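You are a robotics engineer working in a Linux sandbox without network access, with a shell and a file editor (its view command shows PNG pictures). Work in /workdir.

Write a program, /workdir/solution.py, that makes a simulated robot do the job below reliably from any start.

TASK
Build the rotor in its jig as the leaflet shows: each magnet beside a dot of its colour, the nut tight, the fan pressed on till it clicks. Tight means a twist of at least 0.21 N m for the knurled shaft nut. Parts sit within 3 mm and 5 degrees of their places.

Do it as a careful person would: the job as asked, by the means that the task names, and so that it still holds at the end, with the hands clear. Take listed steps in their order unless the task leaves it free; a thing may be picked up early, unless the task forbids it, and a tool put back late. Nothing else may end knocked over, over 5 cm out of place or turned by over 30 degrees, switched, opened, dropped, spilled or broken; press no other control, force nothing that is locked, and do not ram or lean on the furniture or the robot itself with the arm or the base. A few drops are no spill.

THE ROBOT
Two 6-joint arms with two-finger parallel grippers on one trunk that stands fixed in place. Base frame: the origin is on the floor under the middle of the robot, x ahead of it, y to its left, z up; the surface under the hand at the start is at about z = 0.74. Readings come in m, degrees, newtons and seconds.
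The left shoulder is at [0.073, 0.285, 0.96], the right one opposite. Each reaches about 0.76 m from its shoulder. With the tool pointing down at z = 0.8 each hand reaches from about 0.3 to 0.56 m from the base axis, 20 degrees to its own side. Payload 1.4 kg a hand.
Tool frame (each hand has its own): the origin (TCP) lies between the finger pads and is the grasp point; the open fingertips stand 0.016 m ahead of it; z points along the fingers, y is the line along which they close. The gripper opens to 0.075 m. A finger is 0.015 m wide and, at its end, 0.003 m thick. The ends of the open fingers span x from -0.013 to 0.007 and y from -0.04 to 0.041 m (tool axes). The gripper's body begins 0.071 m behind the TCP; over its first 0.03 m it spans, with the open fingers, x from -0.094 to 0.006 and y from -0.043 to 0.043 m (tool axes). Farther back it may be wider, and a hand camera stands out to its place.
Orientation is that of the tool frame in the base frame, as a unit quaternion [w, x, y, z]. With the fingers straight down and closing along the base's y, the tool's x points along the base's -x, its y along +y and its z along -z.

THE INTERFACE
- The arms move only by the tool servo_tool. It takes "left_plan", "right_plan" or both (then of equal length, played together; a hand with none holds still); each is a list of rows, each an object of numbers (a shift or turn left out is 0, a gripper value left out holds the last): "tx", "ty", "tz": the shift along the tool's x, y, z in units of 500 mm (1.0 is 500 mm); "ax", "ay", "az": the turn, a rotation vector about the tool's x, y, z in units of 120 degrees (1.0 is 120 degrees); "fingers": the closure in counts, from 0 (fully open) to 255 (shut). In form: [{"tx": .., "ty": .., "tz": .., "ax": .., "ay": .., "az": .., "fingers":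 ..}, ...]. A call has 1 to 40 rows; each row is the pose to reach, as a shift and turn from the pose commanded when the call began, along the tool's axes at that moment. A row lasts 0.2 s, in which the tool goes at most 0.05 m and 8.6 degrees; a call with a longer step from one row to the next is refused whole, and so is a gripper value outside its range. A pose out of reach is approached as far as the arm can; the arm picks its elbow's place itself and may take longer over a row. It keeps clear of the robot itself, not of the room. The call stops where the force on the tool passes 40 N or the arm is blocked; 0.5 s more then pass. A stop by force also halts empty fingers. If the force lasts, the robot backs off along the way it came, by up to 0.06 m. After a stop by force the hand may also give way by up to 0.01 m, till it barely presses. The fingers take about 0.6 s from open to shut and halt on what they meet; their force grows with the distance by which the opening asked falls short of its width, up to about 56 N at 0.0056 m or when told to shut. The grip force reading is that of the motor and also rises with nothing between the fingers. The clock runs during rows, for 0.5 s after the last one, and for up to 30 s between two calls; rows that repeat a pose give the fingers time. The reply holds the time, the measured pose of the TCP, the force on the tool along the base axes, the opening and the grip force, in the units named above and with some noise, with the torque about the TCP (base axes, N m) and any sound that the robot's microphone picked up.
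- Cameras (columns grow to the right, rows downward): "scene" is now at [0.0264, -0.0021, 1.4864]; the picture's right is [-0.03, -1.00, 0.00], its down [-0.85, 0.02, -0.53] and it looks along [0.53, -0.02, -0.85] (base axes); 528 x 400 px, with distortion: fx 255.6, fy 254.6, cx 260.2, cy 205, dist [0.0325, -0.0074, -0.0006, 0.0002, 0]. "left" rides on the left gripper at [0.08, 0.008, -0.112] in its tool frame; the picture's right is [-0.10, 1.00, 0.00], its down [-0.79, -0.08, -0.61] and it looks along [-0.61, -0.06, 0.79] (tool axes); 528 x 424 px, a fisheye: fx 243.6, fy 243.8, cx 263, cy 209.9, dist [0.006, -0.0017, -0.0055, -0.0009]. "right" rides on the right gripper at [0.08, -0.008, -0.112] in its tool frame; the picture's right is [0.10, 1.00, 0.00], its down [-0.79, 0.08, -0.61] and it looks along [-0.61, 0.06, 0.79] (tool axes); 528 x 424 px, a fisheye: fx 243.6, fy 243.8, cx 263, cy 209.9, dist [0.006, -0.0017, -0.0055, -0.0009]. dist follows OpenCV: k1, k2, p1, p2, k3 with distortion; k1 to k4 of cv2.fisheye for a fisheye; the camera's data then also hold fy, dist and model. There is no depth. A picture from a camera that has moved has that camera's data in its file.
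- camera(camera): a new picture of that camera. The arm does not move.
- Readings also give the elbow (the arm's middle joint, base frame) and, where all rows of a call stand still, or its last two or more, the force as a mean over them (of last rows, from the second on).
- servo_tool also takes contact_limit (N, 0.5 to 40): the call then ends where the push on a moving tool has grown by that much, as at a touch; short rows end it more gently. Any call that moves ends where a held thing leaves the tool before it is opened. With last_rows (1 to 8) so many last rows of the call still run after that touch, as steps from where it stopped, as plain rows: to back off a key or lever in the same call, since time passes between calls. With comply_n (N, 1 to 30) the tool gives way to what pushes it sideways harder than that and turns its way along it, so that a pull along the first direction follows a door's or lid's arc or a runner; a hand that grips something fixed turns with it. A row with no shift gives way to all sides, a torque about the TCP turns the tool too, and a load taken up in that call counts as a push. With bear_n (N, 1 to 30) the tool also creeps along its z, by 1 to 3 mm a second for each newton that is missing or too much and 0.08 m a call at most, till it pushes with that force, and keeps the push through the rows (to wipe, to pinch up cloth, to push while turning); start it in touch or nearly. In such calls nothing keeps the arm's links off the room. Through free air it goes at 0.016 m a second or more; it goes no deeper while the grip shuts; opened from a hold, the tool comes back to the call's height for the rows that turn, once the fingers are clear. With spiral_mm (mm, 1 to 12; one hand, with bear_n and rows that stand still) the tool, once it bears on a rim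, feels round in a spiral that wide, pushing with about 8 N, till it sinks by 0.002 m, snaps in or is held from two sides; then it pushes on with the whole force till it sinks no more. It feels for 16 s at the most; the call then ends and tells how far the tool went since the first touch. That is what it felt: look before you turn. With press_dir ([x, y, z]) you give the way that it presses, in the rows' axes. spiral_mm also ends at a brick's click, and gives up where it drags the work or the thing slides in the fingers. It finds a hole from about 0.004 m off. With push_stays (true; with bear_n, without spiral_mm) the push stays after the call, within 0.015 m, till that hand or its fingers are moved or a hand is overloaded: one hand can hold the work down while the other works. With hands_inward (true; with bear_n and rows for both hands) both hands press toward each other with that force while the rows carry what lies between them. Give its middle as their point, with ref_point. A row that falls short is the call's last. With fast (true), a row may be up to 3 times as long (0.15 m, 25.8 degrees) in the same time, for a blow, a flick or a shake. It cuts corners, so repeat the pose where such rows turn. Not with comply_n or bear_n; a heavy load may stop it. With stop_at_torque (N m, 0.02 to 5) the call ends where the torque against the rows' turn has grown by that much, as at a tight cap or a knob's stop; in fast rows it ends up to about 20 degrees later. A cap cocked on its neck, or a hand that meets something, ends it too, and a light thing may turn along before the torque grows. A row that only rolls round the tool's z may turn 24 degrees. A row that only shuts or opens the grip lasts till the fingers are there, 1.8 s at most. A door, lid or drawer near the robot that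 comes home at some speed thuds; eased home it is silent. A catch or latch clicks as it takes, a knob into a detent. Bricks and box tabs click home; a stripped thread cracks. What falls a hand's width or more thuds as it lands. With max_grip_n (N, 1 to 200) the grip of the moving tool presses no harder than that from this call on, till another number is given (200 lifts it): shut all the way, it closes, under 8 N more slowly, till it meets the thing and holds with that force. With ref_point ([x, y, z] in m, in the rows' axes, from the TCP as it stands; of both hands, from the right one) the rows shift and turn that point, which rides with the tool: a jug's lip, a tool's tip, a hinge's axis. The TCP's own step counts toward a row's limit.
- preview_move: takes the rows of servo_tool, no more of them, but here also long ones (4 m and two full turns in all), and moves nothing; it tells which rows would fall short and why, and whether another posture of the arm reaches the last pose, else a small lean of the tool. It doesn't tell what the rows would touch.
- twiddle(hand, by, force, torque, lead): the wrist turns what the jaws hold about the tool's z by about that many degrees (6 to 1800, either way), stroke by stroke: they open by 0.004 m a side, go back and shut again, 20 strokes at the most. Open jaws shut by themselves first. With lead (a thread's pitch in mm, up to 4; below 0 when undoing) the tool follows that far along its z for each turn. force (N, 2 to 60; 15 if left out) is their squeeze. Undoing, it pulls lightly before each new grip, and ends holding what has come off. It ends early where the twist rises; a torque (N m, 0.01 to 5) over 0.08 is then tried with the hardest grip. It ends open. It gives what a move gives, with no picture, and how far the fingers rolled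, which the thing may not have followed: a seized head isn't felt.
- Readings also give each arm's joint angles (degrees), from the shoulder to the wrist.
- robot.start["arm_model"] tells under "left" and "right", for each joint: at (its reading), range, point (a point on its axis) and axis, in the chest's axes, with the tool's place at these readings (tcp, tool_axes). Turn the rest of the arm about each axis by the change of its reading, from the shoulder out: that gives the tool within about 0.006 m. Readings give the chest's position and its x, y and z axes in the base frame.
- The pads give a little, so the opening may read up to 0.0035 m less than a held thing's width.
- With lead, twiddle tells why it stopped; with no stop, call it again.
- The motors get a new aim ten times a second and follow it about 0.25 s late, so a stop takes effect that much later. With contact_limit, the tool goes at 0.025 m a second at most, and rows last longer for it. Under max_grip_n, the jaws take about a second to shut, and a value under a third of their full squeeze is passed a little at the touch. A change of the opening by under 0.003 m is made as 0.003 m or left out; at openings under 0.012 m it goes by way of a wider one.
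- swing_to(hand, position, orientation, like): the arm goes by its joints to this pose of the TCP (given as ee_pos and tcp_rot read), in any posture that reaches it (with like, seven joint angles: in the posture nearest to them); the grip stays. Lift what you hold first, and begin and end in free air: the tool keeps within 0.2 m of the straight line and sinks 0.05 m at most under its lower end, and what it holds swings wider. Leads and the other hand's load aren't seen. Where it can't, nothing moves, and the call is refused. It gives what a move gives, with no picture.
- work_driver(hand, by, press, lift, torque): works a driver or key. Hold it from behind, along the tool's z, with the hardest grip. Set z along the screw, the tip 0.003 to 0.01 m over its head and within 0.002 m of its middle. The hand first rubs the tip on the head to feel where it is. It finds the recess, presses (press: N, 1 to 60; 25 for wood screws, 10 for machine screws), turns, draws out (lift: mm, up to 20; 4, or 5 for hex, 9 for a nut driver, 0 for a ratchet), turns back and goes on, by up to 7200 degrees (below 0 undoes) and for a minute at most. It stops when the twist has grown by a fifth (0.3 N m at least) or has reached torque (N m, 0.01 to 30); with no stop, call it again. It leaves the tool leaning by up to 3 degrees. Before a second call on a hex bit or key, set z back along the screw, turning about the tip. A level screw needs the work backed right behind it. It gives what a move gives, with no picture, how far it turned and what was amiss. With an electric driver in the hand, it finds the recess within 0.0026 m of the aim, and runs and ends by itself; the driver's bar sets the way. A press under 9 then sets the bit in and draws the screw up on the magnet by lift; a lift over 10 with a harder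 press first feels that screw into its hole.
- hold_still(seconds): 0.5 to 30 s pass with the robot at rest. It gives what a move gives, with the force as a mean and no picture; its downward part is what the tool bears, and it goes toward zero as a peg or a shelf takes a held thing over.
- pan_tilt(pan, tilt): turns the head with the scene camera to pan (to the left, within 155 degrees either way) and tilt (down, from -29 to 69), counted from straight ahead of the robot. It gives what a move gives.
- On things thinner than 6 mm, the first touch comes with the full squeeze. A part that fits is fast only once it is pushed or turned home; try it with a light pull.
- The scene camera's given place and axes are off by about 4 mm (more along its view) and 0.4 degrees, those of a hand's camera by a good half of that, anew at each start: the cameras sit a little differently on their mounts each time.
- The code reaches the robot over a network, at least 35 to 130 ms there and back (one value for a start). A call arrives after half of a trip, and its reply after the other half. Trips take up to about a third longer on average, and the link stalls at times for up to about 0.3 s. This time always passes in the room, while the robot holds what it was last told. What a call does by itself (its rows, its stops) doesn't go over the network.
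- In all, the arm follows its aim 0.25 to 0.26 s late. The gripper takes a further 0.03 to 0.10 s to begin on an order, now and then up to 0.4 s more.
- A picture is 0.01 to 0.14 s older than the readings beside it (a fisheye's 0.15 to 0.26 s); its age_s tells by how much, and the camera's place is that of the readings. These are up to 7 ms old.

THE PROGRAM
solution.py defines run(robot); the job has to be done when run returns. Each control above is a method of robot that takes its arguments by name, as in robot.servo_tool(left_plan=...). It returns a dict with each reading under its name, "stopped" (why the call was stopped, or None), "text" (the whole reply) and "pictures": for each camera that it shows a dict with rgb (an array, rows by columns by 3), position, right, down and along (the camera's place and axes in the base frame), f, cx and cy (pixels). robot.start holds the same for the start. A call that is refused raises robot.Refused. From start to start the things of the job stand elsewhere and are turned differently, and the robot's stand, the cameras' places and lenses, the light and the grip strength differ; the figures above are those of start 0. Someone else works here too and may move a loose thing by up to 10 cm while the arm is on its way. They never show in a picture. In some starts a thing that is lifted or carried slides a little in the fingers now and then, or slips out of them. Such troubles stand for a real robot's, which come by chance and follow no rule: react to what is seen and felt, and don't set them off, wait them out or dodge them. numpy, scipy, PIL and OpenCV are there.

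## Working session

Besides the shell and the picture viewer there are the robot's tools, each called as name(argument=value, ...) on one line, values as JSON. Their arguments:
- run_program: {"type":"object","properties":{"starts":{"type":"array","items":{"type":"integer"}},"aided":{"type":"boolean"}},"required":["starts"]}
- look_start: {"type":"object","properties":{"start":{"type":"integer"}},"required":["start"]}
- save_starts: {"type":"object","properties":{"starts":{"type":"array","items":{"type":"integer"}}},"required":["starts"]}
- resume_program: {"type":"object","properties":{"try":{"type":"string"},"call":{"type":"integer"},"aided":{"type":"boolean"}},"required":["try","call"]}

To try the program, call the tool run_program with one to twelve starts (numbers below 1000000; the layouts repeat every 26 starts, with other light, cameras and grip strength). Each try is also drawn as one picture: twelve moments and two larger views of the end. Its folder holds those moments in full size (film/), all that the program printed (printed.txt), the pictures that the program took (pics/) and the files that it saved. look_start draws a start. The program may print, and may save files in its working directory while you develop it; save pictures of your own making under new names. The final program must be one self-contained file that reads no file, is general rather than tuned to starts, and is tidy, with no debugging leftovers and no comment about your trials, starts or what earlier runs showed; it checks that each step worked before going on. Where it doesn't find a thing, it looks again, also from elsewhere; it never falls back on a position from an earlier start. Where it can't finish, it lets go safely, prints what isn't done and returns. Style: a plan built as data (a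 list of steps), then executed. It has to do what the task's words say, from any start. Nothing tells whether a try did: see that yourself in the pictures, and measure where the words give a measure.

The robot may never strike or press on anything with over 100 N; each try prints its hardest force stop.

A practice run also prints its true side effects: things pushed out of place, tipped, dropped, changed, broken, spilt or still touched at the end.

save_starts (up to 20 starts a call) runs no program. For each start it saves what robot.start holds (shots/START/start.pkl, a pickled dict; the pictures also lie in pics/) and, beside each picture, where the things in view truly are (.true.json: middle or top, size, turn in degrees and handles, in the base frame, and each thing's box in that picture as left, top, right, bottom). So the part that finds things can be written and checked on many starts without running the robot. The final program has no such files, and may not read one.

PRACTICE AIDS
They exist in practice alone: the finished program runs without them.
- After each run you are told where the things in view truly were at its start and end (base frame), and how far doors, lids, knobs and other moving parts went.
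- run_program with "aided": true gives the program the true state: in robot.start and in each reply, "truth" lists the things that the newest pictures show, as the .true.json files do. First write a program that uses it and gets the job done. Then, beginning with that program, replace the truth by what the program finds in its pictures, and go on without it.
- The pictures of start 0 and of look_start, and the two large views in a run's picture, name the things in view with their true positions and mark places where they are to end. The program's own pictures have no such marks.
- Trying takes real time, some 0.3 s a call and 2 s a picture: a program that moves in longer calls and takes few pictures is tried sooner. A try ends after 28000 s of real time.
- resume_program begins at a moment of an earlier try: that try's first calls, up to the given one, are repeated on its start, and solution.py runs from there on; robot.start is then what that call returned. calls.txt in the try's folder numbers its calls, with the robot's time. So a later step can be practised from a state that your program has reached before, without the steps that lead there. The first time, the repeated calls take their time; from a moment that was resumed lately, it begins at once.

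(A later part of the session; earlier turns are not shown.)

```bash
cd /workdir && wc -l src/*.py && cat build.sh && cat src/h_hands.py
```

```text
  316 src/a_geom.py
  142 src/b_vision.py
  225 src/c_world.py
  143 src/d_find.py
  151 src/e_arm.py
  191 src/f_plan.py
  202 src/g_bench.py
  257 src/h_hands.py
  201 src/i_job.py
 1828 total
#!/bin/sh
cd /workdir; cat src/*.py devtail.py "$@" > solution.py; python3 -m py_compile solution.py && wc -l solution.py


# ---------------------------------------------------------------- moving parts about

# A part may go to any of several like frames on a carrier. Heights over the frame: where the part is in full view,
# where it meets the work, where it is let go and where it comes to rest. The fingers open by a share of their room.
Place = namedtuple("Place", "carrier frames show entry free rest opening")
ANY_YAW = [upright(0, 0, 0, yaw) for yaw in FULL_TURN]
# Where to peck, in mm along and across the hand's heading and degrees of twist.
PECKS = [(0, 0, 0), (0, 0, 0), (-1.3, 0, 0), (1.3, 0, 0), (0, 1.2, 4), (0, -1.2, -4), (-2.8, 0, 0), (2.8, 0, 0),
         (0, 0, 9), (0, 0, -9)]
SLOT_PECKS = [(0, 0, 0), (0, 0, 0), (1.2, 0, 0), (-1.3, 0, 0), (0, 0.9, 0), (0, -0.9, 0), (-2.6, 0, 0), (2.4, 0, 0),
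              (-1.3, 0.9, 0), (-1.3, -0.9, 0)]
EASY_HOLD = 9


class Handler(Bench):
    """Picks parts up and puts them in places."""

    def origin(self, place):
        return self.world.pose(place.carrier) if place.carrier else pose(UP * TABLE)

    def at(self, place, height, frame=0):
        return self.origin(place) @ shifted(place.frames[frame], UP * height)

    def end(self, place):
        poses = [self.at(place, place.free, frame) for frame in range(len(place.frames))]
        return End(poses, place.show - place.free, place.opening)

    def offset(self, thing, place):
        """Where a thing is, counted from a place."""
        return carry(inverse(self.origin(place)), self.world.pose(thing)[:3, 3]) - place.frames[0][:3, 3]

    def rise(self, thing):
        """How far a part has to go straight up to come clear of everything."""
        points, scene = carry(self.world.pose(thing), cloud(thing.shapes, 3 * MM)), self.world.standing(thing)
        return next((up for up in MM * np.arange(20, 100, 5) if clearance(points + UP * up, scene) > 8 * MM), 100 * MM)

    def hold_for(self, thing, place, start=None):
        """The easiest hold for taking a part to a place, from where it is or from another place."""
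        T = self.world.pose(thing)
        here = self.end(start) if start else End(T @ ANY_YAW[:None if T[2, 2] < -0.7 else 1], self.rise(thing), 1)
        return best_hold([here, self.end(place)], GRIPS[thing.kind], self.world.standing(thing), failed=self.tried)

    def stopovers(self, thing, lie=STANDING):
        """Places where a part can be set down, each with a cost: free spots on the bench, and the shaft's stand."""
        scene, wobbly = self.world.standing(thing), thing.kind == "shaft" and lie is STANDING
        grid = [np.array([x, y, 0]) for x in np.arange(0.33, 0.61, 0.03) for y in np.arange(-0.39, 0.4, 0.03)]
        free = [spot for spot in grid if clearance(spot[None] + UP * (TABLE + 3 * MM), scene, 70 * MM) > 60 * MM]
        places = [(0, Place(self.part["stand"], ANY_YAW, *MM * np.array([40, 28, 12, 6]), 1))] if wobbly else []
        for y in (0, 0.14, -0.14, 0.28, -0.28):
            spot = min(free, key=lambda spot: np.hypot(spot[0] - 0.42, spot[1] - y))
            frames = [shifted(T, spot) @ lie for T in ANY_YAW]
            places.append((20 * wobbly, Place(None, frames, 12 * MM, 0, -2 * MM if lie is STANDING else MM, 0, 1)))
        return places

    def bring(self, thing, place):
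        """Move a part to its place; where no one grip serves, set it down on the way or draw it nearer."""
        for _ in range(8):
            cost, hold, stop = self.best_way(thing, place)
            if cost == np.inf:
                self.drag(thing)
            else:
                arm = self.pick(thing, hold)
                self.set_down(arm, stop._replace(frames=[stop.frames[hold.picks[1]]]), hold.grip)
                if stop is place:
                    return
            self.locate(thing)
        raise Trouble(f"no grip on the {thing.kind} serves")

    def best_way(self, thing, place):
        """The cost, the first hold and the first stop of the easiest way to a place; a toppled part is first stood up."""
        _, lie, _, onward = min(LOOKS[thing.kind], key=lambda look: tilt_of(self.world.pose(thing) @ inverse(look.lie)))
        goals = [(0, place)] if lie is STANDING else self.stopovers(thing, onward)
        ways = [(cost + hold.cost, hold, goal) for cost, goal in goals for hold in [self.hold_for(thing, goal)]]
        easy = EASY_HOLD * (1 if lie is STANDING else 2)
        for cost, stop in self.stopovers(thing, lie):
            for frames in [[frame] for frame in stop.frames] if thing.kind in KEYED + MAGNETS else [stop.frames]:
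                there, room = stop._replace(frames=frames), min(way[0] for way in ways) - 1.3 * easy - cost
                first = self.hold_for(thing, there) if room > 0 else NO_HOLD
                if first.cost < room:
                    second = min(more + self.hold_for(thing, goal, there).cost for more, goal in goals[:2])
                    ways.append((easy + cost + first.cost + min(second, 60), first, there))
        return min(ways, key=lambda way: way[0])

    def approach(self, arm, thing, tool, width):
        """Bring the opened hand to a pose that is given in a thing's axes."""
        self.park(but=arm.hand)
        arm.grip(width)
        self.tried.append(self.world.pose(thing) @ tool)
        arm.travel(backed(self.tried[-1], RUN_UP))
        for height, tries in ((4 * MM, 1), (0, 8), (0, 0)):
            if not self.sees(arm.hand, thing):
                raise Trouble(f"the {thing.kind} isn't where it was")
            arm.settle(shifted(self.world.pose(thing) @ tool, UP * height), PAD, (0.9 * MM, 0.9 * MM, 0.8 * DEG), tries)

    def pick(self, thing, hold):
        arm, thing.base = self.arms[hold.hand], thing.base @ ANY_YAW[hold.picks[0]]
        self.approach(arm, thing, hold.tool, hold.grip.width + hold.grip.room)
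        arm.shut_on(hold.grip, thing.kind)
        self.attach(arm, thing)
        self.lift(arm)
        return arm

    def attach(self, arm, thing):
        """The closing fingers centre a part and square it to their pads."""
        tool, T = arm.tool, self.world.pose(thing)
        across, pads = tool[:3, 1], level_axes(tool)
        own = across @ T[:3, :3]
        own = own * (np.abs(own) == np.abs(own).max() if thing.kind in MAGNETS or abs(own[2]) > 0.7 else [1, 1, 0])
        R = turn(np.cross(T[:3, :3] @ unit(own), across)) @ T[:3, :3]
        height = (pads[:3, 3] - T[:3, 3]) @ T[:3, 2]
        middle = carry(T, UP * height)
        T = pose(middle - across * ((middle - tool[:3, 3]) @ across) - R[:, 2] * height, R)
        self.world.put(thing, T, spread(0.6, 0.3, 0.8, 0.4, 0.7, 0.5 if thing.kind in MAGNETS else 2), arm.hand, pads)
        arm.held, arm.held_width = thing, arm.width

    def lift(self, arm):
        arm.line(shifted(arm.tool, UP * self.rise(arm.held)), 6 * MM)

    def tool_for(self, arm, place, height, dodge=(0, 0, 0)):
        """The tool's pose with the held part at a height over a place, but shifted and twisted by dodge."""
        tool = nudged(self.at(place, height), [0, 0, 0, 0, 0, dodge[2] * DEG]) @ inverse(arm.held.base)
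        return shifted(tool, level_axes(tool)[:3, :2] @ dodge[:2] * MM)

    def set_down(self, arm, place, grip):
        thing, twist = arm.held, 0
        arm.travel(self.tool_for(arm, place, place.show))
        if place.carrier:
            twist = self.enter(arm, place)
        else:
            self.sees_held(arm)
            self.line_up(arm, place, place.show)
        self.lower(arm, place, twist)
        self.release(arm, grip.width + place.opening * grip.room)
        self.world.put(thing, self.at(place, place.rest), RESTING)
        thing.upset |= self.toppled(thing)

    def sees_held(self, arm):
        """See how the held part sits in the fingers, even if it has slid a good way."""
        return self.look(arm.hand, slips=(4, 15, 45)).get(arm.held, 0) > FAIR_SHARE

    def line_up(self, arm, place, height, dodge=(0, 0, 0)):
        """Look and correct till the held part hangs at a height over its place."""
        arm.line(self.tool_for(arm, place, height, dodge), 6 * MM)
        for _ in range(5):
            self.look(arm.hand)
            before = arm.tool
            arm.settle(self.tool_for(arm, place, height, dodge), arm.held.base[:3, 3], (0.6 * MM, 1.3 * MM, 1.2 * DEG))
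            if np.linalg.norm(gap(before, arm.tool)[:3]) < 2 * MM:
                return

    def feel(self, arm, place, height, dodge):
        """Move the held part toward a height, though it may be in touch, and see where it has got to."""
        arm.line(self.tool_for(arm, place, height, dodge), 2.5 * MM)
        self.world.loosen(self.world.play[arm.hand], PLAY)
        self.look(arm.hand, slips=(2,))
        return self.offset(arm.held, place)

    def enter(self, arm, place):
        """Peck at the work till the held part goes on or in; gives the twist with which it did."""
        magnet, seat = arm.held.kind in MAGNETS, place.frames[0][:2, 3]
        short = 0.14 * (pitch_of(arm.tool) / DEG - 30)   # in a flat hand a magnet slides onward when it meets the rim
        for dodge in np.subtract(SLOT_PECKS, (short, 0, 0)) if magnet else PECKS:
            if self.sees_held(arm):
                self.line_up(arm, place, place.entry + 4 * MM, dodge)
                x, y, z = self.feel(arm, place, place.entry - 4 * MM, dodge)
                if z < place.entry - 1.3 * MM or np.hypot(x, y) < (1.5 if magnet else 3 + np.hypot(*dodge[:2])) * MM:
                    x, y, z = self.feel(arm, place, place.entry - 9 * MM, (-short, 0, 0) if magnet else dodge)
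                    if z < place.entry - 4.5 * MM and np.hypot(*seat + [x, y]) < np.hypot(*seat) + 3.5 * MM:
                        return dodge[2]
                arm.follow(along(arm.tool, self.tool_for(arm, place, place.entry + 6 * MM), 4 * MM, DEG), rest=0)
            arm.line(self.tool_for(arm, place, place.show, dodge))
        self.tried.append(arm.tool)
        raise Trouble(f"the {arm.held.kind} won't go on")

    def lower(self, arm, place, twist):
        """Let the held part down, twisting it where it binds."""
        height = self.offset(arm.held, place)[2]
        while height > place.free + 2 * MM:
            for more in (0, 2, -2) if arm.held.kind in MAGNETS else (0, 4, -4, 9, -9, 15, -15):
                now = self.feel(arm, place, max(height - 10 * MM, place.free - 2 * MM), (0, 0, twist + more))[2]
                if now < max(height - 3 * MM, place.free + 2 * MM):
                    height, twist = now, twist + more
                    break
            else:
                return

    def release(self, arm, opening):
        """Take the strain off the arm, open the fingers and draw back."""
        arm.line(arm.tool)
        self.world.put(arm.held, self.world.pose(arm.held), RESTING)
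        arm.held = None
        arm.grip(opening)
        arm.line(backed(arm.tool, 50 * MM), 8 * MM)

    def tips_on(self, thing, point, width, hands=HANDS, roll=0.0):
        """The easiest hold on a thing that has the fingertips, width apart, just over a point; if rolled, their corner."""
        grip = grip_on(STANDING, 0, 1.5 + 2 * abs(roll), width / MM, 0, 0, ANY_HEADING)
        grip = grip._replace(point=TIP - [0, np.sign(roll) * 2.8 * MM, 0], roll=roll)
        hold = best_hold([End([pose(point)], 5 * MM, 0)], [grip], self.world.standing(thing), hands, self.tried)
        return hold._replace(tool=inverse(self.world.pose(thing)) @ pose(point) @ hold.tool) if hold.hand else hold

    def press(self, thing, hold, pushes, shift=None):
        """Press on a thing with the fingertips, ever harder till just after it snaps; or press and draw it along by shift."""
        if not hold.hand:
            raise Trouble(f"the {thing.kind} is out of reach")
        arm, last = self.arms[hold.hand], 0
        self.approach(arm, thing, hold.tool, hold.grip.width)
        rotation = arm.tool[:3, :3]
        for push in pushes:
            snapped = self.rig.snapped
            arm.bear(rotation, np.linspace(last, push, 4))
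            last = push
            if snapped:
                break
        if shift is not None:
            arm.bear(rotation, np.full(12, last), shift)
        arm.bear(rotation, np.linspace(last, 0, 4))
        arm.line(backed(arm.tool, 50 * MM), 6 * MM)

    def drag(self, thing):
        """Draw a part that can't be gripped where it is into the open, with the fingertips in its bore or behind it."""
        T, scene, options = self.world.pose(thing), self.world.standing(thing), []
        points = carry(T, cloud(thing.shapes, 4 * MM))
        low, high = points.min(0), points.max(0)
        for hand in HANDS:
            way = max((turn(UP * angle * DEG) @ inward(hand, T) for angle in (0, 20, -20, 40, -40, 80, -80)),
                      key=lambda way: min(clearance(points + way * far * MM + UP * 3 * MM, scene, 15 * MM) for far in (20, 55)))
            if thing.kind in BORED and abs(T[2, 2]) > 0.7:
                point = np.r_[T[:2, 3], high[2]] - way * MM
            else:
                point = np.r_[(low + high)[:2] / 2, low[2]] - way * (np.ptp(points @ way) + high[2] - low[2] + 10 * MM) / 2
            options += [(self.tips_on(thing, point, 0, [hand], roll * DEG), way * 55 * MM) for roll in (0, 60, -60)]
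        hold, shift = min(options, key=lambda option: option[0].cost)
        self.press(thing, hold, (3, 6), shift)
        self.world.put(thing, shifted(T, shift), FOUND)

    def let_go(self):
        """After a mishap: set down what is held, and draw the hands back."""
        for hand, arm in self.arms.items():
            if arm.held:
                self.lift(arm)
                tool, scene = inverse(arm.held.base), self.world.standing()
                grip = grip_on(STANDING, 0, 0, arm.width / MM, min(16, (OPEN - arm.width) / MM), 0, ())

                def effort(option):
                    T = self.at(option[1], option[1].free) @ tool
                    return option[0] + strain(hand, T) + crowding(T, grip.width + grip.room, scene)

                places = [(cost + 40 * (look.lie is not STANDING), place._replace(frames=[frame]))
                          for look in LOOKS[arm.held.kind]
                          for cost, place in self.stopovers(arm.held, look.lie) for frame in place.frames]
                self.set_down(arm, min(places, key=effort)[1], grip)
            elif not self.parked(hand):
                arm.grip(min(arm.width + 12 * MM, OPEN))
                arm.line(lifted(hand, backed(arm.tool, 20 * MM), min(arm.tool[2, 3] + 50 * MM, 0.95)), 8 * MM)
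```

```bash
cd /workdir && cat src/i_job.py && cat src/e_arm.py
```

```text
# ---------------------------------------------------------------- the job

SEATS = {   # mm over the bench at which a part's foot is in full view, meets the work, is let go and comes to rest
    "shaft": (49.5, 37.5, 22, 17), "core": (141.5, 129.5, 60, 55), "magnet": (122, 87, 72, 55),
    "ring": (141.5, 129.5, 90, 87), "nut": (141.5, 129.5, 112, 107), "fan": (141.5, 129.5, 120, 115),
}
NUT_HOME, FAN_HOME = 100 * MM, 112 * MM
TIGHT = 0.21
WIND_UP = 8 * DEG   # by which the shaft turns along in the jig's socket


class Job(Handler):
    """Each step of the job, and the check that goes with it."""

    twist = 0.0

    def place_of(self, kind):
        frames = [np.eye(4)] if kind in KEYED else ANY_YAW
        return Place(self.rotor or self.part["jig"], frames, *np.array(SEATS[kind]) * MM, 1)

    def join(self, thing, height):
        """From now on count a part as one with the rotor."""
        T = self.world.pose(thing) @ pose(-UP * height)
        self.world.remove(thing)
        self.rotor = self.rotor or self.world.add("rotor", T, RESTING)
        self.rotor.shapes = self.rotor.shapes + [shape.raised(height) for shape in thing.shapes]
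        if thing.kind in KEYED:
            self.world.put(self.rotor, pose([*T[:2, 3], TABLE], T[:3, :3]), spread(0.7, 0.7, 0.3, 0.7, 0.7, 1.5))

    def rests_at(self, kind, height, within):
        """Look from the side whether a part sits on the work at a height."""
        thing, place = self.part[kind], self.place_of(kind)
        before = self.world.pose(thing)
        self.world.put(thing, self.at(place, height), spread(0.7, 0.7, 2.5, 0.7, 0.7, 3))
        if not self.inspect(thing, ASIDE):
            self.world.put(thing, before, spread(2, 2, 4, 1, 1, 3))
            return False
        return self.offset(thing, place)[2] < height + within

    def surveyed(self):
        return bool(self.inspect(self.part["jig"]))

    def mount(self, kind):
        self.rig.snapped = False
        self.locate(self.part[kind])
        self.bring(self.part[kind], self.place_of(kind))

    def mounted(self, kind):
        rest = self.place_of(kind).rest
        there = self.rests_at(kind, rest, 2.5 * MM)
        if there and kind not in ("nut", "fan"):
            self.join(self.part[kind], rest)
        return there

    def slot_place(self, slot):
        frames = [upright(*polar(SLOT_RADIUS * MM, SLOTS[slot]), 0, SLOTS[slot] + flip) for flip in (0, np.pi)]
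        return Place(self.rotor, frames, *np.array(SEATS["magnet"]) * MM, 0.5)

    def insert(self, slot):
        """Put a magnet of the colour of the slot's dot into it: one that has gone astray, else the handiest in the holder."""
        place, colour = self.slot_place(slot), self.dots[slot]
        self.read_magnets()
        stock = [magnet for magnet in self.magnets if magnet.kind == colour]
        if len(stock) < self.dots[slot:].count(colour):
            stock = [self.world.add(colour, upright(*BENCH[1], TABLE), FOUND)]
            self.magnets += stock
            self.seek(stock[0])
        magnet = min(stock, key=lambda magnet: self.hold_for(magnet, place).cost)
        self.bring(magnet, place)
        self.magnets.remove(magnet)
        self.world.remove(magnet)

    def stands_out(self, slot):
        """How far the magnet stands out of a slot; None if there is none."""
        place, colour = self.slot_place(slot), self.dots[slot]
        view = self.inspect(self.rotor, (20 * DEG, -25 * MM, 150 * MM))
        if not view:
            raise Trouble("the rotor can't be seen")
        flush = ([slot_shape(slot, colour).raised(place.rest)], self.world.pose(self.rotor))
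        heights, scene = MM * np.array([0, 3, 6, 10, 14, 18, 23, 28]), self.world.scene()
        scenes = [scene + [flush, (SHAPES[colour], self.at(place, place.rest + height))] for height in heights]
        misfit = view.choose([scene] + scenes, view.window(SHAPES[colour], self.at(place, place.entry - 2 * MM), 2))
        return [None, *heights][misfit.argmin()]

    def inserted(self, slot):
        """Look whether the slot is filled, and push down a magnet that has stuck."""
        place = self.slot_place(slot)
        for _ in range(4):
            height = self.stands_out(slot)
            if not height:
                break
            top = self.at(place, place.entry + height)[:3, 3]
            self.press(self.rotor, self.tips_on(self.rotor, top, 0), (4, 4, 6, 8))
        if height == 0:
            self.rotor.shapes = self.rotor.shapes + [slot_shape(slot, self.dots[slot]).raised(place.rest)]
        return height == 0

    def tighten(self):
        """Run the nut down stroke by stroke till it is tight; then turn the rotor back to the middle of its play."""
        nut, grip = self.part["nut"], GRIPS["nut"][0]._replace(tips=4.7 * MM, force=200)
        hand, pitch, first, last = best_swing(self.world.pose(nut), grip)
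        arm, stations = self.arms[hand], np.linspace(first, last, 7)

        def tool(heading):
            return pose(self.world.pose(nut)[:3, 3]) @ gripping(grip, heading, pitch)

        def swing(start, end):
            arm.follow([tool(heading) for heading in np.linspace(start, end, int(abs(end - start) / (6.5 * DEG)) + 2)[1:]])
            return self.rig.state[hand + "_torque"][2]

        def shut(heading):
            self.world.doubt(nut, spread(0.3, 0.3, 0.7, 0.3, 0.3, 0))
            self.look(hand)
            arm.settle(tool(heading), PAD, (1.3 * MM, 1.1 * MM, 2 * DEG), tries=4)
            arm.shut_on(grip, "nut")

        self.approach(arm, nut, inverse(self.world.pose(nut)) @ tool(first), grip.width + grip.room)
        legs = [(start, end, swing(start, end)) for start, end in zip(stations, stations[1:])]
        end, twists, tight = last, [], False
        for _ in range(45):
            swing(end, first)
            shut(first)
            for count, (start, end, friction) in enumerate(legs):
                twist = swing(start, end) - friction
                twists = twists + [twist] if twist > 0.6 * TIGHT else []
                tight = len(twists) > 1 and twist > 1.55 * TIGHT or len(twists) > 7
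                if tight or min(len(twists), count + 1) > 2:
                    break
            arm.grip(grip.width + grip.room)
            if tight:
                swing(end, end + WIND_UP)
                shut(end + WIND_UP)
                swing(end + WIND_UP, end + 2 * WIND_UP)
                arm.grip(grip.width + grip.room)
                self.twist = max(twists)
                break
        arm.line(backed(arm.tool, 50 * MM), 8 * MM)

    def tightened(self):
        done = self.rests_at("nut", NUT_HOME, 2 * MM) and self.twist >= TIGHT
        if done:
            self.join(self.part["nut"], NUT_HOME)
        return done

    def press_fan(self):
        fan = self.part["fan"]
        self.press(fan, self.tips_on(fan, carry(self.world.pose(fan), UP * 15 * MM), 16 * MM), (6, 12, 17, 22, 27, 32, 36, 36))

    def fan_pressed(self):
        return self.rests_at("fan", FAN_HOME, 2.5 * MM) and self.rig.snapped

    def hands_clear(self):
        return all(self.parked(hand) for hand in HANDS)

    def attempt(self, step):
        """Do a step till its check passes, and put things right after each mishap."""
        self.tried.clear()
        for _ in range(TRIES):
            for action in (step.do, step.check):
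                try:
                    if action(self, *step.arguments) and action is step.check:
                        return True
                except Trouble as trouble:
                    print(f"{step.text}: {trouble}")
                    self.recover()
        return False

    def recover(self):
        for _ in range(3):
            try:
                return self.let_go()
            except Trouble as trouble:
                print(f"letting go: {trouble}")


TRIES = 5
Step = namedtuple("Step", "text do check arguments", defaults=[()])
PLAN = [
    Step("find the jig and the parts", Job.survey, Job.surveyed),
    Step("set the shaft into the jig", Job.mount, Job.mounted, ("shaft",)),
    Step("slide the core onto the shaft", Job.mount, Job.mounted, ("core",)),
    *(Step(f"put a magnet into slot {slot + 1}", Job.insert, Job.inserted, (slot,)) for slot in range(6)),
    Step("lay the end ring on", Job.mount, Job.mounted, ("ring",)),
    Step("set the nut on", Job.mount, Job.mounted, ("nut",)),
    Step("screw the nut tight", Job.tighten, Job.tightened),
    Step("set the fan on", Job.mount, Job.mounted, ("fan",)),
    Step("press the fan home", Job.press_fan, Job.fan_pressed),
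    Step("take the hands clear", Job.park, Job.hands_clear),
]


def run(robot):
    job = Job(robot)
    for number, step in enumerate(PLAN):
        if not job.attempt(step):
            job.attempt(PLAN[-1])
            print("Not done:", "; ".join(step.text for step in PLAN[number:-1]))
            return
    print(f"The rotor is built: the nut took {job.twist:.2f} N m and the fan clicked.")


# ---------------------------------------------------------------- driving the arms

OPEN = 75 * MM
FRICTION = DEG * np.array([0.04, 0.28, 0.13, 0.5, 0.45, 0.37])
STIFFNESS = np.array([400, 400, 400, 14, 14, 14])
WEIGHT = {"shaft": 1.6, "core": 3.8, "ring": 0.9, "nut": 0.4}
MOST_BIAS = spread(4, 4, 4, 1, 1, 1)
LEAST_BEND = 10 * DEG   # a straighter elbow may flip over and stick


class Trouble(Exception):
    """A step didn't go as it should."""


class Rig:
    """The robot, with its latest readings and what has been learnt from them."""

    def __init__(self, robot):
        self.robot, self.world, self.state, self.snapped = robot, World(), {}, False
        self.take(robot.start)
        self.arms = {hand: Arm(self, hand) for hand in HANDS}

    def take(self, reply):
        self.state.update(reply)
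        self.snapped |= any(line.startswith("heard") and ("snap" in line or "click" in line)
                            for line in reply.get("text", "").splitlines())
        for hand in HANDS:
            self.world.note(hand, self.reading(hand))
            self.world.width[hand] = self.state[hand + "_width"]

    def reading(self, hand):
        w, x, y, z = self.state[hand + "_tcp_rot"]
        return pose(self.state[hand + "_ee_pos"], Rotation.from_quat([x, y, z, w]).as_matrix())

    def call(self, control, **arguments):
        try:
            reply = getattr(self.robot, control)(**arguments)
        except self.robot.Refused as refusal:
            raise Trouble(f"{control} was refused: {refusal}") from None
        self.take(reply)
        return reply

    def picture(self, camera):
        time.sleep(0.5)
        return Picture(self.call("camera", camera=camera)["pictures"][camera])


class Arm:
    """Poses given to an arm are true ones; only its aim is counted as the readings are."""

    def __init__(self, rig, hand):
        self.rig, self.world, self.hand = rig, rig.world, hand
        self.aim, self.aim_known, self.bias = rig.reading(hand), False, np.zeros(6)
        self.held, self.held_width = None, 0.0

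    @property
    def tool(self):
        return self.world.tool(self.hand)

    @property
    def width(self):
        return self.world.width[self.hand]

    def send(self, aims, width=None, **options):
        """Play a list of aims, in steps and calls as long as servo_tool takes them."""
        steps = []
        for last, aim in zip([self.aim] + aims, aims):
            steps += along(last, aim, 45 * MM, 8 * DEG)
        for part in np.array_split(steps, len(steps) // 20 + 1):
            rows = []
            for step in inverse(self.aim) @ part:
                values = np.r_[step[:3, 3] / 0.5, Rotation.from_matrix(step[:3, :3]).as_rotvec() / (120 * DEG)]
                rows.append(dict(zip(("tx", "ty", "tz", "ax", "ay", "az"), values.tolist())))
                if width is not None:
                    rows[-1]["fingers"] = int(np.clip(round(255 * (1 - width / OPEN)), 0, 255))
            stopped = self.rig.call("servo_tool", **{self.hand + "_plan": rows}, **options)["stopped"]
            self.aim = part[-1]
            if stopped:
                for arm in self.rig.arms.values():
                    arm.aim, arm.aim_known = self.rig.reading(arm.hand), False
            if self.held and self.width < 0.6 * self.held_width:
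                thing, self.held, thing.upset = self.held, None, True
                self.world.put(thing, upright(*self.world.pose(thing)[:2, 3], TABLE), spread(15, 15, 0.1, 0.1, 0.1, 3))
                raise Trouble(f"the {thing.kind} slipped out of the fingers")
            if stopped:
                raise Trouble(stopped)

    def grip(self, width, force=200):
        self.send([self.aim], width, max_grip_n=force)

    def shut_on(self, grip, what):
        self.grip(0, grip.force)
        if not -3.5 * MM < self.width - grip.width < 0.4 * MM:
            raise Trouble(f"the grip missed the {what}")

    def find_aim(self):
        """After a stop the robot's own aim is not known: set it anew, where the arm stands."""
        if not self.aim_known:
            self.aim, self.aim_known = self.rig.reading(self.hand), True
            self.rig.call("swing_to", hand=self.hand, position=self.aim[:3, 3].tolist(),
                          orientation=self.rig.state[self.hand + "_tcp_rot"],
                          like=self.rig.state[self.hand + "_joint angles"])

    def aim_for(self, q, way, push):
        """The aim that brings joints, moving that way, to q: they stop short, and give under a load or a push."""
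        T, axes, points = forward(self.hand, q)
        weight = (WEIGHT.get(self.held.kind, 0) if self.held else 0) - push
        sag = weight * (np.cross(T[:3, 3] - points, UP) * axes).sum(1) / STIFFNESS
        slack = FRICTION * np.tanh(np.cbrt(4 * way / FRICTION))
        aim = nudged(forward(self.hand, q + sag + slack)[0], self.bias)
        return forward(self.hand, joints_for(self.hand, aim, LEAST_BEND)[0])[0]

    def follow(self, goals, rest=2, push=0.0):
        """Take the tool through the goals, pushing down with a force at each, and rest for some rows."""
        self.find_aim()
        joints = [self.world.joints[self.hand]] * 3
        joints += [joints_for(self.hand, self.world.reading_for(self.hand, goal))[0] for goal in goals]
        aims = [self.aim_for(q, q - before, force)
                for before, q, force in zip(joints, joints[3:], np.broadcast_to(push, len(goals)))]
        self.send(aims + aims[-1:] * rest)

    def line(self, goal, step=12 * MM):
        self.follow(along(self.tool, goal, step, 5 * DEG))

    def travel(self, goal):
        """Go through free air, round whatever stands in the way."""
        points = np.vstack([finger_cloud(self.width), BODY_CLOUD])
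        if self.held:
            points = np.vstack([points, carry(self.held.base, cloud(self.held.shapes, 8 * MM))])
        self.bias *= np.exp(-np.linalg.norm(gap(self.tool, goal)[:3]) / 0.3)
        for corner in route(self.hand, self.tool, goal, points, self.world.standing()):
            self.follow(between(self.hand, self.tool, corner, 35 * MM, 7 * DEG), rest=0)

    def settle(self, goal, point, within, tries=8):
        """Bring the tool to goal, so that a point given in its axes is within (across, up, tilt) of its place."""
        for attempt in range(tries):
            miss, twist = carry(goal, point) - carry(self.tool, point), gap(self.tool, goal)[3:]
            off = np.array([np.linalg.norm(miss[:2]), abs(miss[2]), np.linalg.norm(twist)])
            if (off < np.multiply(within, 1 + 0.1 * attempt)).all():
                return
            self.line(goal)
            if np.linalg.norm(gap(self.tool, goal)[:3]) > 6 * MM and np.linalg.norm(self.rig.state[self.hand + "_force"]) > 12:
                raise Trouble("something is in the hand's way")
            self.bias = np.clip(self.bias + 0.3 * gap(self.tool, goal), -MOST_BIAS, MOST_BIAS)

    def bear(self, rotation, pushes, shift=0.0):
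        """Press down with the fingertips where they stand, with one force after the other, or drag them along."""
        there = pose(carry(self.tool, TIP) - rotation @ TIP, rotation)
        self.follow([shifted(there, shift * share) for share in np.linspace(0, 1, len(pushes))], push=pushes)
```

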